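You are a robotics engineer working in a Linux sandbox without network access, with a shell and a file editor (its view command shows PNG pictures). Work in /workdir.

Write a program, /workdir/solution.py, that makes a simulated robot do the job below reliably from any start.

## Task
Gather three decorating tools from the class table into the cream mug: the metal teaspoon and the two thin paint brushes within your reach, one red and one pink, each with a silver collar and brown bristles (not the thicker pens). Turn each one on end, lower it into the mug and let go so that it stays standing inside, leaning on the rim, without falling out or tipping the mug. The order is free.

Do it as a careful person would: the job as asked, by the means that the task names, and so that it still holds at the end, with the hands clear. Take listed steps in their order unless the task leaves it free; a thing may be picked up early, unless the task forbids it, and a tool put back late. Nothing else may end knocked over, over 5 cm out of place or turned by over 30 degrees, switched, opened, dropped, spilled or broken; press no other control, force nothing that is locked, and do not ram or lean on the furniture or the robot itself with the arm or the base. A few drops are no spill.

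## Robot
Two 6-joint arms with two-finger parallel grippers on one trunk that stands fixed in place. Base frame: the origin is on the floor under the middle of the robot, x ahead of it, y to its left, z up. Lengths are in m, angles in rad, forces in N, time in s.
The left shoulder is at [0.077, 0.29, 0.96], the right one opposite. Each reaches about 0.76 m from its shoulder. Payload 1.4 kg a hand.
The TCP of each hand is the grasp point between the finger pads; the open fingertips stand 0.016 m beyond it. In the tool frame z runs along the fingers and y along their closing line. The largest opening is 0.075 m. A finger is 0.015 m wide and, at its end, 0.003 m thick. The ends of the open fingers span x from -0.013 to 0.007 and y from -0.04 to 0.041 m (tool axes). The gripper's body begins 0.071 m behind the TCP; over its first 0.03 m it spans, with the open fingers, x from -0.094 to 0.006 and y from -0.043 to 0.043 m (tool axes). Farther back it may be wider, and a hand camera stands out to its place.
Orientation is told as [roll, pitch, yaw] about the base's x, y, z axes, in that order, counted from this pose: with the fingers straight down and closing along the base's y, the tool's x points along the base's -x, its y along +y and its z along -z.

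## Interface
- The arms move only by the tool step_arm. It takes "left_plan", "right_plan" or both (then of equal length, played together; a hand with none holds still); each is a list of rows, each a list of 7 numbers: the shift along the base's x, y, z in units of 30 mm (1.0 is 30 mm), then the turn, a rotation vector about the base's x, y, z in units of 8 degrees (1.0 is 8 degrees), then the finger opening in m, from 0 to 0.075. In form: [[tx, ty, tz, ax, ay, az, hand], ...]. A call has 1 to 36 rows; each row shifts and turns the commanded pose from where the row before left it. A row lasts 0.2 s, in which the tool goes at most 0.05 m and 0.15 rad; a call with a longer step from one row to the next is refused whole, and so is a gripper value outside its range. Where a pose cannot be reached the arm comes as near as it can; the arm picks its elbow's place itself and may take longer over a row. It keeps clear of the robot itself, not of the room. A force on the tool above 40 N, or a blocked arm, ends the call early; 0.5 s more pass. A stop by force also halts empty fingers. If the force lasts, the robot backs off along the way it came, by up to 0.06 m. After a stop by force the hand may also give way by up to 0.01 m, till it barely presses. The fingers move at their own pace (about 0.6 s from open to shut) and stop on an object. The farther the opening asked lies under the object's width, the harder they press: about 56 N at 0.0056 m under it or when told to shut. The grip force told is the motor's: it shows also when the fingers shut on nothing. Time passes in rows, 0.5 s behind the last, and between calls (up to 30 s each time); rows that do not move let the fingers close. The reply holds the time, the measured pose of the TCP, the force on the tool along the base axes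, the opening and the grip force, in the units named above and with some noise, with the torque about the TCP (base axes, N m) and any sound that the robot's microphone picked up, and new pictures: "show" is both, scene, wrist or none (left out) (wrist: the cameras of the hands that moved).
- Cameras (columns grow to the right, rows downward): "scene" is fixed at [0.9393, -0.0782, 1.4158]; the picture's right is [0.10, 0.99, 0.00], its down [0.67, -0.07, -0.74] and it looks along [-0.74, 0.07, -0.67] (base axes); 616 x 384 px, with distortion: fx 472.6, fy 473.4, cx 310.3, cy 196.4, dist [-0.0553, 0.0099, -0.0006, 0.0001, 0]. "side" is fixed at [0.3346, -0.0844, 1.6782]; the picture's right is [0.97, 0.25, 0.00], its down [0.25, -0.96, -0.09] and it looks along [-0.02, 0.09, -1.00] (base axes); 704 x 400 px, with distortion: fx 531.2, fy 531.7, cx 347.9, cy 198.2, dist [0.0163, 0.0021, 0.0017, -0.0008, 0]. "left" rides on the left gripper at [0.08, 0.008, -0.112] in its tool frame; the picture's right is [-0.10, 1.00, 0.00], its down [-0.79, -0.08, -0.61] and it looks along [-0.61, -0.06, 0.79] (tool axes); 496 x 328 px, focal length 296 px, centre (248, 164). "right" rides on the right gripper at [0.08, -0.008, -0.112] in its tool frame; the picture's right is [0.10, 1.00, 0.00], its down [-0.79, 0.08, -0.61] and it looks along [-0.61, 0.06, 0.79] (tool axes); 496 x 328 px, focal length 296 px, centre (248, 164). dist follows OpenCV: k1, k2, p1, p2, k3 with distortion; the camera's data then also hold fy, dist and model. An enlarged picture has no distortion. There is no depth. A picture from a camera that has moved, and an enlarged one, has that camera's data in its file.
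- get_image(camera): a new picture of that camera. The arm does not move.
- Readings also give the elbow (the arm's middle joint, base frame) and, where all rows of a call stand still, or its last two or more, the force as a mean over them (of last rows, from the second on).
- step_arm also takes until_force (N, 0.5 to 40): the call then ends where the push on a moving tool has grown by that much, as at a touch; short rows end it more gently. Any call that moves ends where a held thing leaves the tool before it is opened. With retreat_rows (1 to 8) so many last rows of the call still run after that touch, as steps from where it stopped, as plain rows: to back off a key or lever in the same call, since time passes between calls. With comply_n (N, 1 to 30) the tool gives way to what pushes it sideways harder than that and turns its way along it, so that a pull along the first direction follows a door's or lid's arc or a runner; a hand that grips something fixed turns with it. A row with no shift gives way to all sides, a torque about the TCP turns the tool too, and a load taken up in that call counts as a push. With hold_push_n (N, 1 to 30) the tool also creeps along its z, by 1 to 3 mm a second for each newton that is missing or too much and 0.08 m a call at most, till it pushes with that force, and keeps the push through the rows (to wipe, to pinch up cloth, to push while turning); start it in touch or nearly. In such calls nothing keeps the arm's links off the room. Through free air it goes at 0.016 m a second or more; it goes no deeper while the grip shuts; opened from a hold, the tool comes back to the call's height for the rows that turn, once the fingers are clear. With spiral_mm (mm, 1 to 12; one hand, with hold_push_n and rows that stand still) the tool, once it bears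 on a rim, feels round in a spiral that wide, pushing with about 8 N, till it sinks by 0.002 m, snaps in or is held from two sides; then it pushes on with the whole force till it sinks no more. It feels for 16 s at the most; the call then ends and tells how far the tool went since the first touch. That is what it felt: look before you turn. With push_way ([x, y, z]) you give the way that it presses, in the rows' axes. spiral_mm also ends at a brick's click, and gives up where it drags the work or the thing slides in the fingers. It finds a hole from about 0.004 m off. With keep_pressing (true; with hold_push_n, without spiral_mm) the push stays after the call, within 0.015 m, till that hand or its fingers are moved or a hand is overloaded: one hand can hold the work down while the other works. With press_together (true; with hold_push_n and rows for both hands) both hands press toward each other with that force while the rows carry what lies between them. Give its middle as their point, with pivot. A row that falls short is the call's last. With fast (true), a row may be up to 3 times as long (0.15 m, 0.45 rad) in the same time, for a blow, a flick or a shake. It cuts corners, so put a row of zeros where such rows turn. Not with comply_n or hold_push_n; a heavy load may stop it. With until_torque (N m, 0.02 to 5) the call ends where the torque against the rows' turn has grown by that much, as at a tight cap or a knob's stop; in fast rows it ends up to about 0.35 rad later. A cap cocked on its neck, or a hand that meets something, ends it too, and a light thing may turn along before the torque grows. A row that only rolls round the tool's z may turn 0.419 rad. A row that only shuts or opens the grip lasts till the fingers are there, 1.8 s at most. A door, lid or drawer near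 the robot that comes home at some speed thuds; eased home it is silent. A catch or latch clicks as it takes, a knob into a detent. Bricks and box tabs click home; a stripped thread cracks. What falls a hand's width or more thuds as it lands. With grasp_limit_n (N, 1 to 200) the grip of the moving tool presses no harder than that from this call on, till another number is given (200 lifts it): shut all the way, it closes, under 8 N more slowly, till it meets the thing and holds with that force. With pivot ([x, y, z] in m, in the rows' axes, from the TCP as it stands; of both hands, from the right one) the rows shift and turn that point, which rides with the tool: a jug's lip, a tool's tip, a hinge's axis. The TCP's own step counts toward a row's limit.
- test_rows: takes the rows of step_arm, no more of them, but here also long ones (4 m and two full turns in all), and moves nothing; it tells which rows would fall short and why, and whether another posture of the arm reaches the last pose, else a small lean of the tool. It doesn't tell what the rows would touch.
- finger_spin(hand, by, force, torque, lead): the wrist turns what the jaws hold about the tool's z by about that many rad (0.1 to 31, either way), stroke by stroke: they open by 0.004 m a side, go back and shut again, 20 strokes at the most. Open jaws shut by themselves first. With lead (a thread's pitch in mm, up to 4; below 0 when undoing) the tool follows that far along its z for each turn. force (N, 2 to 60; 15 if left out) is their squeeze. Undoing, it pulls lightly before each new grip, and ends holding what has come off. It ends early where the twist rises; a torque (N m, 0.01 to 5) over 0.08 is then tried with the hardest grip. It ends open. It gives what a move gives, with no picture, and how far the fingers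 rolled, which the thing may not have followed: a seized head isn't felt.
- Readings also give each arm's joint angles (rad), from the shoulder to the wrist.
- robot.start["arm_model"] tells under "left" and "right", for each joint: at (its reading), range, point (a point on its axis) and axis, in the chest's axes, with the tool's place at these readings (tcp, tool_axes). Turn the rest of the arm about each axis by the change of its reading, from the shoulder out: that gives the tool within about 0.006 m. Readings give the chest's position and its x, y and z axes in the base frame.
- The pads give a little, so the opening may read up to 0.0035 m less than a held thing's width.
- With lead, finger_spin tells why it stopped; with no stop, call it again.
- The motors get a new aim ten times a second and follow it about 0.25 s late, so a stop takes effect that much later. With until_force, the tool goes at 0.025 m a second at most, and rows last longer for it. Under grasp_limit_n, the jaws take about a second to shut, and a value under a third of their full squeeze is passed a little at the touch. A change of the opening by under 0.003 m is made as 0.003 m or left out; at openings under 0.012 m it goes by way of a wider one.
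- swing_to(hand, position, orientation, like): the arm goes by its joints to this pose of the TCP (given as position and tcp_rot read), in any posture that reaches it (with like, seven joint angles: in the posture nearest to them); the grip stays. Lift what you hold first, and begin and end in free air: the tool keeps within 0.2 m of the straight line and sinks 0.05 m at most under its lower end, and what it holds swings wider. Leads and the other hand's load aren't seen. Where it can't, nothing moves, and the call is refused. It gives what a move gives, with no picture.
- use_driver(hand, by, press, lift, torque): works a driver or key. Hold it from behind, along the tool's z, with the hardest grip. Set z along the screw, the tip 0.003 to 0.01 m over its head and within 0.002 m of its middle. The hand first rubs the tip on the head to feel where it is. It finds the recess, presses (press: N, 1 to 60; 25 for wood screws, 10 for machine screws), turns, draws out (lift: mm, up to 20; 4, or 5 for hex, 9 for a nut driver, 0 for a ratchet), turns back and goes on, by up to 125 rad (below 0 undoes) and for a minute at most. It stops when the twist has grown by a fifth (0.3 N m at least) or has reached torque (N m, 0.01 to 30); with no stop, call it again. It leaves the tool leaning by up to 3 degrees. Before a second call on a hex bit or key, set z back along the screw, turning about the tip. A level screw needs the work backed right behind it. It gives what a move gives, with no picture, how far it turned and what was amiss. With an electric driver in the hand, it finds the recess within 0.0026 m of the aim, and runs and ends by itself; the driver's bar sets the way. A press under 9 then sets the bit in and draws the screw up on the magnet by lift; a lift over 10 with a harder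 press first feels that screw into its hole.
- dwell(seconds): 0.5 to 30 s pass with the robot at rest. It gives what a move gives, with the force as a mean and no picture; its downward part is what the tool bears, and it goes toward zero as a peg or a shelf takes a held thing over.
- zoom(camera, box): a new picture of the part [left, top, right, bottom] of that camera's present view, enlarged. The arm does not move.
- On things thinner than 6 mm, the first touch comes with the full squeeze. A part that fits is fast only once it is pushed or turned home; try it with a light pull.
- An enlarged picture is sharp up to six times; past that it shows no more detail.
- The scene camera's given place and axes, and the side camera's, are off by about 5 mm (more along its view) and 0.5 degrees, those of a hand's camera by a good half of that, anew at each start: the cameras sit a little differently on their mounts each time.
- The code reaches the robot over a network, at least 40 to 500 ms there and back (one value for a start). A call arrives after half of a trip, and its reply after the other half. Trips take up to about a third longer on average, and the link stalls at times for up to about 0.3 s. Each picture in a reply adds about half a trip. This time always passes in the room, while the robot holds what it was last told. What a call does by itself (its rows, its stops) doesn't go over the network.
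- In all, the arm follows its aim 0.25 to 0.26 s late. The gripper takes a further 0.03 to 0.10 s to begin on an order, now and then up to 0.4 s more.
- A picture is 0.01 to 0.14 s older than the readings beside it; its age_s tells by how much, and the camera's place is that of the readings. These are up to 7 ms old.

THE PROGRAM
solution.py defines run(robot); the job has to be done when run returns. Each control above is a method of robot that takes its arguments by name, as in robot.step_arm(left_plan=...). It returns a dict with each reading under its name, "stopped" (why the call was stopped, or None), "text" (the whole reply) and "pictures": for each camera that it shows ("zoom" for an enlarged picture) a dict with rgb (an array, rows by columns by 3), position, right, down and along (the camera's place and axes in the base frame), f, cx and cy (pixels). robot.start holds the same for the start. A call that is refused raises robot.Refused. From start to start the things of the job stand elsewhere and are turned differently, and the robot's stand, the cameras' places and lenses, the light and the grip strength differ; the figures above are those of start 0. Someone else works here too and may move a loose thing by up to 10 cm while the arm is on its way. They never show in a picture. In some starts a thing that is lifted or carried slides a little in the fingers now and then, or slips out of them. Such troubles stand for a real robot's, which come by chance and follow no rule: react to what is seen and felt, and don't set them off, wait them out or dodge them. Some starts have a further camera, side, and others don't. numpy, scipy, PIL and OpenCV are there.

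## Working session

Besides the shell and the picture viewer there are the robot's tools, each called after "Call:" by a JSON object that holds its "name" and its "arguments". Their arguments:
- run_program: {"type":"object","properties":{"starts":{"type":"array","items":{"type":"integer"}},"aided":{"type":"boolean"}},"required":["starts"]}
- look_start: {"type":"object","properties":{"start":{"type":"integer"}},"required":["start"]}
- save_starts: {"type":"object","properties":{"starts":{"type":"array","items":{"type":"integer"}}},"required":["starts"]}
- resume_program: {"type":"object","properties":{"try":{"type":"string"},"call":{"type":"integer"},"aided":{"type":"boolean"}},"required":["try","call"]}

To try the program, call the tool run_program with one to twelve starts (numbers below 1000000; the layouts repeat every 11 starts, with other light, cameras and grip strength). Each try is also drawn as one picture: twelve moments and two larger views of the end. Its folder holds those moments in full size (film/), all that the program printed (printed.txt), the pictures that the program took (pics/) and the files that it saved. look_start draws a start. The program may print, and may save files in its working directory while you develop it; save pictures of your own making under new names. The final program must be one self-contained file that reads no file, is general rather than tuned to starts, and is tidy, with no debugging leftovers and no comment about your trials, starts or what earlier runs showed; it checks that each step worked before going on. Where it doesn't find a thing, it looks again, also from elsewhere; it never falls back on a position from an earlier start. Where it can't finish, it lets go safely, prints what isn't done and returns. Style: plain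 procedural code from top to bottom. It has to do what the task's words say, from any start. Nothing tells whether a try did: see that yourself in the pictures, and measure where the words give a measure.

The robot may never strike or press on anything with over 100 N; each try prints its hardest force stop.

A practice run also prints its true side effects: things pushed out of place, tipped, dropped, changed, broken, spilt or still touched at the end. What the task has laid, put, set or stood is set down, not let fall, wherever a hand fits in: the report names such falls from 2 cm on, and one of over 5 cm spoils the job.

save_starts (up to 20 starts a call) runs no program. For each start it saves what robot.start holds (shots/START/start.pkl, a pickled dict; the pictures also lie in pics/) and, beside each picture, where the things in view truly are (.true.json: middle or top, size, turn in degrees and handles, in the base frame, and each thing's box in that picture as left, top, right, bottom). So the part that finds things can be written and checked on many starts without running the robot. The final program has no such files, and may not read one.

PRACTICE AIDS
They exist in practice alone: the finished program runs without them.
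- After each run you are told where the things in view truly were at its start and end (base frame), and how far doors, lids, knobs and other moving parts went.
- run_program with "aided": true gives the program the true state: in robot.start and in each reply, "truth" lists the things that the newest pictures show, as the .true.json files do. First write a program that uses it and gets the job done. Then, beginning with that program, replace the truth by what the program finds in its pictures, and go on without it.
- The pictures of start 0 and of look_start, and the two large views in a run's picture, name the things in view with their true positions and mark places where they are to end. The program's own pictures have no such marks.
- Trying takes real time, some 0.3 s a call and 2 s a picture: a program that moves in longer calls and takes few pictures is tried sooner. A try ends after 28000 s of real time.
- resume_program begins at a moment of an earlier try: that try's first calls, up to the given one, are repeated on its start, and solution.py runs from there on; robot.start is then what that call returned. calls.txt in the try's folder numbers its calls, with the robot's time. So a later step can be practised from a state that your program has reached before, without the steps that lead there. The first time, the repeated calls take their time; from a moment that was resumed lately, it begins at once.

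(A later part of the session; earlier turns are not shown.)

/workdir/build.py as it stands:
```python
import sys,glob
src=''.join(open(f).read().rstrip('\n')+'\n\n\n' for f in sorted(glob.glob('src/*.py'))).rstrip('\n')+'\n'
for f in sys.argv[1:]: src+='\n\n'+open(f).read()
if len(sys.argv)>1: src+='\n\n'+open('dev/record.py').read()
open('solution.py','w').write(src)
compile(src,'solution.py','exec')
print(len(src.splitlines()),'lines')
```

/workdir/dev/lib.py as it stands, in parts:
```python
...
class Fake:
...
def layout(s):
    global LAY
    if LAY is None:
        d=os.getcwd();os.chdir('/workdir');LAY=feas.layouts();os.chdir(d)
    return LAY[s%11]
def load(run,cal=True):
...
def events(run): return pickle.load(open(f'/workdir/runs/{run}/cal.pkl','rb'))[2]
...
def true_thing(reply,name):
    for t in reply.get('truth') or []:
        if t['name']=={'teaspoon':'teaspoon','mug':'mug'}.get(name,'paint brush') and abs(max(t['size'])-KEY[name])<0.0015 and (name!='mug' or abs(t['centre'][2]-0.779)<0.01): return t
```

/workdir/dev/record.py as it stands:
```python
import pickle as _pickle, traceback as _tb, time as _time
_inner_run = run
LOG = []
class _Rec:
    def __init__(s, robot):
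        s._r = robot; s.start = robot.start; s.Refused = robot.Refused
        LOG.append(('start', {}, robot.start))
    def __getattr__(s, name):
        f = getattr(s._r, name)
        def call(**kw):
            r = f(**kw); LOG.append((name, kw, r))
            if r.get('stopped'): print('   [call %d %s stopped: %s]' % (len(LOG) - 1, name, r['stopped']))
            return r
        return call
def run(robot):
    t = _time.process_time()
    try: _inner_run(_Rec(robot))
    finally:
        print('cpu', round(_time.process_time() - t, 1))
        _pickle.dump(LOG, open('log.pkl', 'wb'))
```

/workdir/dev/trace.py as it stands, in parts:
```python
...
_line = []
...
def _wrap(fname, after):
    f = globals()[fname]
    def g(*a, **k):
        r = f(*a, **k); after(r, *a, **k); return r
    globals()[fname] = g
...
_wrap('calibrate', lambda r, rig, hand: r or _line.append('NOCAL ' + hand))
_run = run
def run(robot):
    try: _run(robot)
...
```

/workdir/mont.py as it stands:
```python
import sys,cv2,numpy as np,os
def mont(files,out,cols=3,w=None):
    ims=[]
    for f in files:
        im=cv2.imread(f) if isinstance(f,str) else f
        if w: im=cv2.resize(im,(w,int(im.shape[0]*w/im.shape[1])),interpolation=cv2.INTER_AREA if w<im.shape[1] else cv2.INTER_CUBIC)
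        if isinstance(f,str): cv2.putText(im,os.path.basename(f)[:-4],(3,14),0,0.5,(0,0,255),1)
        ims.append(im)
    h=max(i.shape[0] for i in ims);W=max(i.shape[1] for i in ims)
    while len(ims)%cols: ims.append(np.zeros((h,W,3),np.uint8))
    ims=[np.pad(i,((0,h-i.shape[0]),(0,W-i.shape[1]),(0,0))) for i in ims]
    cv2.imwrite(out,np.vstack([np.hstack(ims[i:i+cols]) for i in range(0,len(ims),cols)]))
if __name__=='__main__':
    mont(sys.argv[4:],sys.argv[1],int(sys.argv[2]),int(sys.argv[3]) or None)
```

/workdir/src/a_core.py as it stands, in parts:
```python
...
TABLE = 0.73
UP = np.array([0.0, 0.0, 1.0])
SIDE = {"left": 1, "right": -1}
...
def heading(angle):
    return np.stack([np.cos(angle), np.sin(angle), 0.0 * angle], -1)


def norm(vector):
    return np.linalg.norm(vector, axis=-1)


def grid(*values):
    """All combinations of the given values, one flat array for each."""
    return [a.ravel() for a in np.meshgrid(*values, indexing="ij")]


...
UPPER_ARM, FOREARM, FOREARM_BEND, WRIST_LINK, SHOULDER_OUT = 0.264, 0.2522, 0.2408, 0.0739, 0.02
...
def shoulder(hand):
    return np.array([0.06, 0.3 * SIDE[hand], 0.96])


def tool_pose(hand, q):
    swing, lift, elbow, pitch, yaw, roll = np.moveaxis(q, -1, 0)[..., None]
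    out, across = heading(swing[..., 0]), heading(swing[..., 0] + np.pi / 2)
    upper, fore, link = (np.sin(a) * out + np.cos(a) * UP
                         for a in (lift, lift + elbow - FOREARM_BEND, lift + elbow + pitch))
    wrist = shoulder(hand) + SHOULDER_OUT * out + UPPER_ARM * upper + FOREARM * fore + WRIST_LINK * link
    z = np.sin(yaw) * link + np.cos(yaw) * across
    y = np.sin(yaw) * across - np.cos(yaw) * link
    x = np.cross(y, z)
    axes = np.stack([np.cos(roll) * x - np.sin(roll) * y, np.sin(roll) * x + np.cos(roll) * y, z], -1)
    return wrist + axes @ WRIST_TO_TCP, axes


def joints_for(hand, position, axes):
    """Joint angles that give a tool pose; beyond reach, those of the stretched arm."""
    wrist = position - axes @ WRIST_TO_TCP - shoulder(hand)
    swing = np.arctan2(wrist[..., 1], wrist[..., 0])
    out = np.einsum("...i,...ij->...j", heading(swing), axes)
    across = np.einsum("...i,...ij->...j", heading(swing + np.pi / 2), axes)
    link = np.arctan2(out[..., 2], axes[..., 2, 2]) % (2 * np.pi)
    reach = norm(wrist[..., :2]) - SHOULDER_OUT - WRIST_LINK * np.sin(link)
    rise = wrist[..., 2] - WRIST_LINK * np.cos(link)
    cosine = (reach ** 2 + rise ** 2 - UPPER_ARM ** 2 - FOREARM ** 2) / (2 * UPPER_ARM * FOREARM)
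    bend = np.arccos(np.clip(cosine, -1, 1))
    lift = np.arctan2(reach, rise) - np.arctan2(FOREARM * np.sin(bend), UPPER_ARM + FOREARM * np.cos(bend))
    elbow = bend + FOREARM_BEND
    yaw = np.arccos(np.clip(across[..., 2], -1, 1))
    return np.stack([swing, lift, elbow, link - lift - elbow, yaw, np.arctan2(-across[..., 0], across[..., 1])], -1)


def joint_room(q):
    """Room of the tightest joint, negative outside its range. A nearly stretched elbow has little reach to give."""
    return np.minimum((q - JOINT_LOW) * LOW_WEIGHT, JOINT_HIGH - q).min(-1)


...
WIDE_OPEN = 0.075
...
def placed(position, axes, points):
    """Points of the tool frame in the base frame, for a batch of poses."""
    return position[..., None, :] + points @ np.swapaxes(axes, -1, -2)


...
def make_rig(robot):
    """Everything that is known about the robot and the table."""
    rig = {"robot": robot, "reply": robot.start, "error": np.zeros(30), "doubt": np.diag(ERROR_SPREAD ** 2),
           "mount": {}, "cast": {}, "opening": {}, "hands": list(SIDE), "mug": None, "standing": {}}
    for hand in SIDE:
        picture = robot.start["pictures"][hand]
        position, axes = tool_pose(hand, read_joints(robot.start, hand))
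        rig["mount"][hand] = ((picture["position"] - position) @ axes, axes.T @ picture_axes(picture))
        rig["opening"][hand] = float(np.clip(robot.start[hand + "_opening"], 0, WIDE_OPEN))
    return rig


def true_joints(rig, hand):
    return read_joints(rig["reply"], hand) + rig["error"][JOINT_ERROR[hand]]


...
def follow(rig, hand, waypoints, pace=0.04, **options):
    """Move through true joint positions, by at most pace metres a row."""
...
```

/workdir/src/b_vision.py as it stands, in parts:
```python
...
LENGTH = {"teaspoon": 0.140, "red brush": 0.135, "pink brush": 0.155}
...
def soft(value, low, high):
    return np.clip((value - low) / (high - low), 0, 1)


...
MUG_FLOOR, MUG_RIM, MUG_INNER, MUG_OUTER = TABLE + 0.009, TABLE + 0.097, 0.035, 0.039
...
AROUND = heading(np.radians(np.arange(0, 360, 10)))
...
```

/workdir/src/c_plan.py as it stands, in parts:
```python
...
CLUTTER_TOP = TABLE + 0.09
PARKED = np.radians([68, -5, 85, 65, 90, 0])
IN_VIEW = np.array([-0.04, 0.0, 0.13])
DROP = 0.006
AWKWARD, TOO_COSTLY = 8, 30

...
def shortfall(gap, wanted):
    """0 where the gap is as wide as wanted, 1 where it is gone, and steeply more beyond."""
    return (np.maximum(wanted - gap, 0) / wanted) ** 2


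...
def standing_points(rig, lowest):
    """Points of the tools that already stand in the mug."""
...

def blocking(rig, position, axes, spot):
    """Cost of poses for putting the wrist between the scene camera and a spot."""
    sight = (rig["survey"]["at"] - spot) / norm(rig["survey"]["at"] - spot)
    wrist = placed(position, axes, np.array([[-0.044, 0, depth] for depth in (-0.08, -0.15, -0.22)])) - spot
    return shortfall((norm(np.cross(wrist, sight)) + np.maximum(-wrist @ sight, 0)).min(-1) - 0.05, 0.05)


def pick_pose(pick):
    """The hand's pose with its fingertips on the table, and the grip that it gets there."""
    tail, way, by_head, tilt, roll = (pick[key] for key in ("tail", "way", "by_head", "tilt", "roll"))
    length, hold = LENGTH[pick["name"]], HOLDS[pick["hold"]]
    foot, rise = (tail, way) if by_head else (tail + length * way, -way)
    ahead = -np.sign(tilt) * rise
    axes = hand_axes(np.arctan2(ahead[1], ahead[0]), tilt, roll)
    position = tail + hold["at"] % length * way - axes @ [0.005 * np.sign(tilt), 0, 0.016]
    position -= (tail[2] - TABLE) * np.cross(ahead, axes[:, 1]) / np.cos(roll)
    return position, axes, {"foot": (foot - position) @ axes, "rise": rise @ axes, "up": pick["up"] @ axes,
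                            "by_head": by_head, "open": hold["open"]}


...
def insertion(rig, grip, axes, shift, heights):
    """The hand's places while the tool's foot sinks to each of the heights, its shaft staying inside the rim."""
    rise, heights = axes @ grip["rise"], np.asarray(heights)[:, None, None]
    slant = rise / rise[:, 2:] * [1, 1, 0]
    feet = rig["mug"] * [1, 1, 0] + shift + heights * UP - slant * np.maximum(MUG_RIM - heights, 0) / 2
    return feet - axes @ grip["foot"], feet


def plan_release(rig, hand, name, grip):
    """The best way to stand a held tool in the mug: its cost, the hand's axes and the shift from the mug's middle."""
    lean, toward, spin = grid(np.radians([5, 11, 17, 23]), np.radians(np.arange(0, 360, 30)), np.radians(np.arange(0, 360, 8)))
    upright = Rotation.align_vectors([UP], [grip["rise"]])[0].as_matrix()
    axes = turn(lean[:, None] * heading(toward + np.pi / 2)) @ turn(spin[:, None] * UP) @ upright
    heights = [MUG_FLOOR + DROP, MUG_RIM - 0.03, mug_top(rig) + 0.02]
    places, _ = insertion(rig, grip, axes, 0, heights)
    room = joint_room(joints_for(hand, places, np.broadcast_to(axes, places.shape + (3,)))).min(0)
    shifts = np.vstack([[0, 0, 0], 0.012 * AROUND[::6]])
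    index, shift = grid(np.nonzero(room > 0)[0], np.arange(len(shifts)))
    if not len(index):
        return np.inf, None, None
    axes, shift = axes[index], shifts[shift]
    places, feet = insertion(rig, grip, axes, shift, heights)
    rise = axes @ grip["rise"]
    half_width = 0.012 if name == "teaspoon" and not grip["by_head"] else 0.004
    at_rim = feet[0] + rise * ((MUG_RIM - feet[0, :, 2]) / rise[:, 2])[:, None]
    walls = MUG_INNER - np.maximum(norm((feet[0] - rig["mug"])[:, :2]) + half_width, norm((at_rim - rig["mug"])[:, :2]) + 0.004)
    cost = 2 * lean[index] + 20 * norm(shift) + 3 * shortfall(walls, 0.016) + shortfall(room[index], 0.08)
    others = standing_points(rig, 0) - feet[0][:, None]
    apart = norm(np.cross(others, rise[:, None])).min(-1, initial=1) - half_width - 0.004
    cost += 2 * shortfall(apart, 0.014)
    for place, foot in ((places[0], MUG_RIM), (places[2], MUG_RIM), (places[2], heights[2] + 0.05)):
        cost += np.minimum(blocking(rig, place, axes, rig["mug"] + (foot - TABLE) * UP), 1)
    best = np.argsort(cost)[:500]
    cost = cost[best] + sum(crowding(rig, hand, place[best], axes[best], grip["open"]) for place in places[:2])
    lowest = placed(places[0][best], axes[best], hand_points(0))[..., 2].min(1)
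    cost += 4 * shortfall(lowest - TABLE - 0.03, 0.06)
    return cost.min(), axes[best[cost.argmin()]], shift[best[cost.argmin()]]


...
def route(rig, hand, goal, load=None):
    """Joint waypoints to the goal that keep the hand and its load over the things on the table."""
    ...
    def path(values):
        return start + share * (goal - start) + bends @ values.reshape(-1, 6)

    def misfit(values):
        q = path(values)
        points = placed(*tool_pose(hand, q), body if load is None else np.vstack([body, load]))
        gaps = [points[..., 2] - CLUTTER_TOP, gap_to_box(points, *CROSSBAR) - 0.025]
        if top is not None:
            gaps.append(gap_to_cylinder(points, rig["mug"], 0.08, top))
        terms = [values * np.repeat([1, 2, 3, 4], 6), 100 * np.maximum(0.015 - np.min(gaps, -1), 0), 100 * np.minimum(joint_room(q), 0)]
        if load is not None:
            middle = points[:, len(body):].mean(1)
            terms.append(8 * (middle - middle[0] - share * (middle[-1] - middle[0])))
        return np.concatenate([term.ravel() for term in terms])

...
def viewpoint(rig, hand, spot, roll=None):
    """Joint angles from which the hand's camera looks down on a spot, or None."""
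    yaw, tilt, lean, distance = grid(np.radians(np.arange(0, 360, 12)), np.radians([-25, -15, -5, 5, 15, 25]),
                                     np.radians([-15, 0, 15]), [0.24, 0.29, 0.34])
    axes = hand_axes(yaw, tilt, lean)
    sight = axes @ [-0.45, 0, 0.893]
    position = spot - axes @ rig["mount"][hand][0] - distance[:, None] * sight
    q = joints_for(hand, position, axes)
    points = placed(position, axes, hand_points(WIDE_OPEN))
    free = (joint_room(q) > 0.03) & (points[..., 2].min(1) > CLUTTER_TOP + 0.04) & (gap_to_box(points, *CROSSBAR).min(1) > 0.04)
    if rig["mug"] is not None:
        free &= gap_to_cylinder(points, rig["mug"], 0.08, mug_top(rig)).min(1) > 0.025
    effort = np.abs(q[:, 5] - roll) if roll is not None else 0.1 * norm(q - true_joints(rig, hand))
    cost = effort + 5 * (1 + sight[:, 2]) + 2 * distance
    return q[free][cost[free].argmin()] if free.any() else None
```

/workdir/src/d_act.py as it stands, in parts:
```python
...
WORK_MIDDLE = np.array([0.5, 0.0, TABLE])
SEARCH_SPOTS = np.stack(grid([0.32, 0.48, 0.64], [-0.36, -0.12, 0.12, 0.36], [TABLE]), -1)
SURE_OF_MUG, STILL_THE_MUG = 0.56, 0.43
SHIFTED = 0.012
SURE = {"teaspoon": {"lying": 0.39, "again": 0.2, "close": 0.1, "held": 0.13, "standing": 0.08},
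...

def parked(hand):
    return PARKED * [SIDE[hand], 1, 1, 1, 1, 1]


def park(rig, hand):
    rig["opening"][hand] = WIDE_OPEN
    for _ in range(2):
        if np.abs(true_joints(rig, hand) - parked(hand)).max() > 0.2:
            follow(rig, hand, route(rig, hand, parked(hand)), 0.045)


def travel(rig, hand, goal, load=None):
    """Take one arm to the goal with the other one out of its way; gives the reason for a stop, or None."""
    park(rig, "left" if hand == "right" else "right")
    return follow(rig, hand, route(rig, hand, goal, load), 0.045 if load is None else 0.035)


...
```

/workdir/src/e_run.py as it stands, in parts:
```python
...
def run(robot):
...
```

View /workdir/v/m.png

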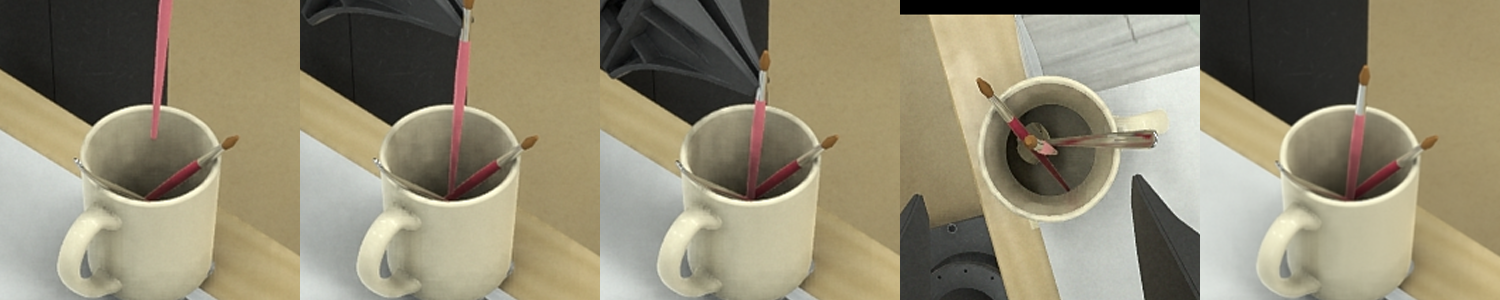

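```bash
cd /workdir; cat > t39.py <<'EOF'
# true end state: distance of each tool's shaft from the mug's axis at rim height (on the rim = ~30+), lean angle
exec(open('dev/lib.py').read())
def true_line(t,name,by_head):
    c=np.array(t['centre']);L=LENGTH[name]+0.001*(name!='teaspoon')
    if name=='teaspoon':
        el=np.radians(t['tilt']);el=min(el,np.pi-el);el=max(el,np.arcsin(min((c[2]-0.742)/0.07,1))-0.1)
    else: el=np.arcsin(min((c[2]-0.7395)/(L/2),1))
    r=np.cos(el)*heading(np.radians(t['yaw']))*(1 if by_head else -1)+np.sin(el)*UP
    return c-L/2*r,r
def job(run):
    log=pickle.load(open(f'runs/{run}/log.pkl','rb'));E=events(run);out=[];last={}
    for n,kw,r in log:
        for k in list(LENGTH)+['mug']:
            t=true_thing(r,k)
            if t: last[k]=t
    m=last['mug'];mc=np.array(m['centre'])-0.019*heading(np.radians(m['yaw']));st=E[-1]['standing']
    fits={e['name']:e['found'] for e in E if e['tag']=='stand'}
    for name in st:
        t=last[name]
        if t['centre'][2]<0.77: continue
        f,r=true_line(t,name,st[name]['by_head']);at=lambda f,r:(f+r*(0.827-f[2])/r[2])
        g=fits[name][0];gf=g['foot']+np.r_[mc[:2],TABLE]
        out.append('%s r%2.0f l%2.0f (fit top%2.0f foot%2.0f)'%(name[:4],1000*norm((at(f,r)-mc)[:2]),np.degrees(np.arccos(r[2])),1000*norm((at(f,r)-at(gf,g['rise']))[:2]),1000*norm((f-gf)[:2])))
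    return run[4:]+' '+' | '.join(out)
if __name__=='__main__':
  from multiprocessing import Pool
  print('\n'.join(Pool(2).map(job,sorted(os.path.basename(p) for a in sys.argv[1:] for p in glob.glob('runs/%s*'%a)))))
EOF
python3 t39.py 010 012 013 015_start4
```

```text
start20 red  r32 l18 (fit top 4 foot 9) | pink r33 l20 (fit top 4 foot 3)
start21 teas r31 l21 (fit top 7 foot22) | red  r33 l37 (fit top 3 foot23) | pink r31 l36 (fit top 1 foot 2)
start22 teas r33 l15 (fit top 2 foot 2) | red  r33 l29 (fit top 2 foot 3) | pink r30 l36 (fit top 1 foot 2)
start23 teas r43 l34 (fit top 7 foot 8) | red  r31 l27 (fit top 7 foot27) | pink r29 l36 (fit top 2 foot15)
start20 teas r29 l32 (fit top 7 foot26) | red  r28 l32 (fit top 4 foot11) | pink r25 l33 (fit top 1 foot 4)
start24 teas r33 l17 (fit top 2 foot 1) | red  r31 l35 (fit top 1 foot 3) | pink r31 l36 (fit top 3 foot 3)
start25 teas r37 l31 (fit top11 foot22) | red  r29 l35 (fit top 5 foot22) | pink r31 l36 (fit top 4 foot 8)
start26 teas r37 l31 (fit top 3 foot 3) | red  r31 l34 (fit top 6 foot46) | pink r29 l36 (fit top 1 foot 4)
start27 teas r37 l32 (fit top34 foot 8) | red  r31 l37 (fit top 2 foot16) | pink r22 l32 (fit top 4 foot 3)
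start28 teas r30 l26 (fit top12 foot 6) | red  r32 l37 (fit top 3 foot 1) | pink r35 l37 (fit top 5 foot16)
start29 teas r32 l23 (fit top31 foot26) | red  r35 l37 (fit top35 foot 3) | pink r32 l36 (fit top 4 foot 4)
start30 teas r32 l20 (fit top 3 foot 1) | red  r33 l25 (fit top 5 foot26) | pink r30 l36 (fit top 1 foot 4)
start31 teas r39 l32 (fit top 2 foot 4) | red  r31 l35 (fit top 2 foot 3) | pink r34 l37 (fit top 1 foot19)
start32 teas r34 l18 (fit top 3 foot11) | red  r33 l35 (fit top 3 foot 3) | pink r31 l34 (fit top 1 foot 2)
start33 teas r34 l20 (fit top 8 foot 1) | red  r33 l37 (fit top 8 foot26) | pink r31 l34 (fit top 2 foot 1)
start34 teas r43 l34 (fit top 6 foot12) | red  r33 l31 (fit top 2 foot18) | pink r31 l37 (fit top 4 foot 9)
start35 teas r39 l31 (fit top58 foot10) | red  r31 l35 (fit top 2 foot 2) | pink r32 l37 (fit top 1 foot 3)
start36 teas r38 l31 (fit top 1 foot15) | red  r30 l35 (fit top 2 foot 1) | pink r32 l36 (fit top 5 foot31)
start41 teas r29 l19 (fit top16 foot33) | red  r32 l37 (fit top 5 foot 3) | pink r24 l33 (fit top 5 foot 2)
start42 teas r29 l35 (fit top 1 foot 3) | red  r31 l32 (fit top 1 foot17) | pink r25 l34 (fit top 3 foot 1)
start44 teas r33 l16 (fit top 1 foot 4) | red  r33 l27 (fit top 6 foot12) | pink r32 l36 (fit top 2 foot 2)
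start46 teas r31 l30 (fit top 4 foot 5) | red  r31 l35 (fit top 3 foot 3) | pink r 3 l 6 (fit top25 foot26)
```

```bash
cd /workdir && python3 - <<'EOF'
p='src/a_core.py';s=open(p).read()
old=s[s.index('def tool_pose'):s.index('    z = np.sin(yaw) * link')]
new='''def arm_corners(hand, q):
    """Places of the shoulder, the elbow and the two joints of the wrist, along the first axis."""
    swing, lift, elbow, pitch = np.moveaxis(q, -1, 0)[:4, ..., None]
    out = heading(swing[..., 0])
    links = (UPPER_ARM, lift), (FOREARM, lift + elbow - FOREARM_BEND), (WRIST_LINK, lift + elbow + pitch)
    return np.cumsum([shoulder(hand) + SHOULDER_OUT * out] + [length * (np.sin(a) * out + np.cos(a) * UP) for length, a in links], 0)


def tool_pose(hand, q):
    forearm_end, wrist = arm_corners(hand, q)[2:]
    link, across = (wrist - forearm_end) / WRIST_LINK, heading(q[..., 0] + np.pi / 2)
    yaw, roll = q[..., 4:5], q[..., 5:]
'''
s=s.replace(old,new)
s=s.replace('''def joints_for(hand''','''def arm_points(hand, q):
    """Points along the middle of the arm, from the shoulder to the gripper's body."""
    corners = arm_corners(hand, q)
    corners = np.concatenate([corners, [corners[-1] + 0.09 * tool_pose(hand, q)[1][..., 2]]])
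    shares = [np.linspace(a, b, count + 1)[1:] for a, b, count in zip(corners, corners[1:], (4, 4, 1, 2))]
    return np.moveaxis(np.concatenate(shares), 0, -2)


def joints_for(hand''')
s=s.replace('''"mount": {}, "cast": {}, "opening": {}, "hands"''','''"scene_at": np.array(robot.start["pictures"]["scene"]["position"]), "mount": {}, "cast": {}, "opening": {},
           "hands"''')
open(p,'w').write(s)

p='src/c_plan.py';s=open(p).read()
s=s.replace('PARKED = np.radians([68, -5, 85, 65, 90, 0])\n','')
old=s[s.index('def blocking('):s.index('def pick_pose')]
new='''def blocking(rig, points, spot):
    """Cost of sets of an arm's points for coming between the scene camera and a spot."""
    sight = rig["scene_at"] - spot
    share = np.clip((points - spot) @ sight / (sight @ sight), 0, 1)
    return np.minimum(shortfall(norm(points - spot - share[..., None] * sight).min(-1) - 0.05, 0.05), 1)


def headroom(points):
    """Height of points over the things on the table, which may be taller beside the work area."""
    return points[..., 2] - CLUTTER_TOP - 0.13 * soft(np.abs(points[..., 1]), 0.42, 0.52)


def parking_place(rig, hand):
    """Joint angles that keep the arm out of the other one's way and out of the scene camera's view."""
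    usual = np.radians([68 * SIDE[hand], -5, 85, 65, 90, 0])
    q = usual + np.radians(np.stack(grid(SIDE[hand] * np.arange(-60, 31, 15), [-40, -30, -15, 0, 15, 30], [-45, -20, 0, 20, 40],
                                         [-30, 0], [0], [0]), -1))
    points = np.concatenate([arm_points(hand, q), placed(*tool_pose(hand, q), np.array([[0, 0, -0.02], [0.08, 0, -0.12]]))], 1)
    hidden = np.mean([blocking(rig, points, spot) for spot in SEARCH_SPOTS], 0)
    in_front = np.minimum(points[..., 0] - 0.22, 0.5 - SIDE[hand] * points[..., 1]).max(1)
    cost = (20 * hidden + 0.3 * norm(q - usual) + 5 * shortfall(norm(points - rig["scene_at"]).min(1), 0.25)
            + 20 * np.maximum(in_front, 0) + 100 * np.maximum(CLUTTER_TOP + 0.2 - points[..., 2].min(1), 0))
    return q[cost.argmin()]


'''
s=s.replace(old,new)
s=s.replace('''DROP = 0.006
''','''SEARCH_SPOTS = np.stack(grid([0.32, 0.48, 0.64], [-0.36, -0.12, 0.12, 0.36], [TABLE]), -1)
DROP = 0.005
''')
old=s[s.index('    room = joint_room(joints_for(hand, places'):s.index('    best = np.argsort(cost)[:500]')]
new='''    q = joints_for(hand, places, np.broadcast_to(axes, places.shape + (3,)))
    room = joint_room(q).min(0)
    hidden = sum(blocking(rig, arm_points(hand, q[stage]), rig["mug"] + (height - TABLE) * UP)
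                 for stage, height in ((0, MUG_RIM), (2, MUG_RIM), (2, heights[2] + 0.05)))
    shifts = np.vstack([[0, 0, 0], 0.012 * AROUND[::6]])
    index, shift = grid(np.nonzero(room > 0)[0], np.arange(len(shifts)))
    if not len(index):
        return np.inf, None, None
    axes, shift = axes[index], shifts[shift]
    places, feet = insertion(rig, grip, axes, shift, heights)
    half_width = 0.012 if name == "teaspoon" and not grip["by_head"] else 0.004
    cost = (tangling(rig, feet[0], axes @ grip["rise"], half_width) + 2 * lean[index] + 20 * norm(shift)
            + shortfall(room[index], 0.08) + hidden[index])
'''
s=s.replace(old,new)
s=s.replace('''def plan_release(''','''def tangling(rig, feet, rises, half_width):
    """Cost of stances for coming near the mug's wall, or near the other tools on the way down and while toppling to the rim."""
    lean = norm(rises[:, :2])
    toward = rises * [1, 1, 0] / lean[:, None]
    at_rim = feet + rises * ((MUG_RIM - feet[:, 2]) / rises[:, 2])[:, None]
    walls = MUG_INNER - np.maximum(norm((feet - rig["mug"])[:, :2]) + half_width, norm((at_rim - rig["mug"])[:, :2]) + 0.004)
    cost = 3 * shortfall(walls, 0.016) + 4 * shortfall(lean, 0.25) * bool(rig["standing"])
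    others = standing_points(rig, 0) - feet[:, None]
    to_go = MUG_INNER - 0.004 - np.sum((at_rim - rig["mug"]) * toward, 1)
    for share, weight in ((0, 2), (0.5, 1), (1, 1)):
        shaft = at_rim + share * to_go[:, None] * toward - feet
        apart = norm(np.cross(others, shaft[:, None])).min(-1, initial=1) / norm(shaft) - half_width - 0.004
        cost += weight * shortfall(apart, 0.014)
    return cost


def plan_release(''')
s=s.replace('gaps = [points[..., 2] - CLUTTER_TOP, gap_to_box','gaps = [headroom(points), gap_to_box')
s=s.replace('(points[..., 2].min(1) > CLUTTER_TOP + 0.04)','(headroom(points).min(1) > 0.04)')
open(p,'w').write(s)

p='src/d_act.py';s=open(p).read()
s=s.replace('SEARCH_SPOTS = np.stack(grid([0.32, 0.48, 0.64], [-0.36, -0.12, 0.12, 0.36], [TABLE]), -1)\n','')
old=s[s.index('def parked('):s.index('def travel(')]
new='''def park(rig, hand):
    goal = parking_place(rig, hand)
    rig["opening"][hand] = WIDE_OPEN
    for _ in range(2):
        if np.abs(true_joints(rig, hand) - goal).max() > 0.2:
            follow(rig, hand, route(rig, hand, goal), 0.045)


'''
s=s.replace(old,new)
open(p,'w').write(s)
EOF
cat > t40.py <<'EOF'
exec(open('dev/lib.py').read())
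S=pickle.load(open('dev/starts.pkl','rb'));out=[];n=0
for s,st in sorted(S.items()):
    rig=make_rig(Fake(st));t=time.time();Q={h:parking_place(rig,h) for h in SIDE};t=time.time()-t
    L=layout(s);spots=[L[k][0] for k in L]
    usual={h:np.radians([68*SIDE[h],-5,85,65,90,0]) for h in SIDE}
    def pts(h,q): return np.concatenate([arm_points(h,q),placed(*tool_pose(h,q),np.array([[0,0,-0.02],[0.08,0,-0.12]]))])
    hid=lambda Q:np.max([[blocking(rig,pts(h,Q[h]),x) for x in spots] for h in SIDE],0).round(1)
    ch=[h for h in SIDE if norm(Q[h]-usual[h])>0.01]
    if ch or hid(Q).max()>0: print(s,rig['scene_at'].round(2),[(h[0],np.degrees(Q[h][:4]).round().astype(int).tolist(),tool_pose(h,Q[h])[0].round(2).tolist()) for h in ch],hid(usual),hid(Q))
print(t)
EOF
python3 t40.py
```

```text
7 [0.16 0.56 1.65] [('l', [83, -5, 85, 65], [0.1, 0.63, 1.1])] [0. 0. 0. 0.] [0. 0. 0. 0.]
38 [ 0.16 -0.62  1.32] [('r', [-38, -20, 40, 65], [0.22, -0.42, 1.44])] [1. 1. 1. 1.] [0. 0. 0. 0.]
0.009685039520263672
```

```bash
cd /workdir; time python3 t32.py 10 0 0.64 | head -1; python3 - <<'EOF'
p='/workdir/dev/trace.py';s=open(p).read()
s=s.replace("_run = run\n","""def _released(r, rig, pick):
    p, R = tool_pose(pick['hand'], true_joints(rig, pick['hand'])); _line.append('L%.0f' % np.degrees(np.arccos((R @ pick['grip']['rise'])[2])))
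_wrap('let_go', _released)
_run = run
""");open(p,'w').write(s)
EOF
python3 build.py dev/trace.py
```

```text
Counter({'direct': 292, 'shift': 23, 'costly': 15}) max t 2.4771082401275635
1456 lines
real	2m12.060s
user	4m0.433s
sys	0m2.301s
```

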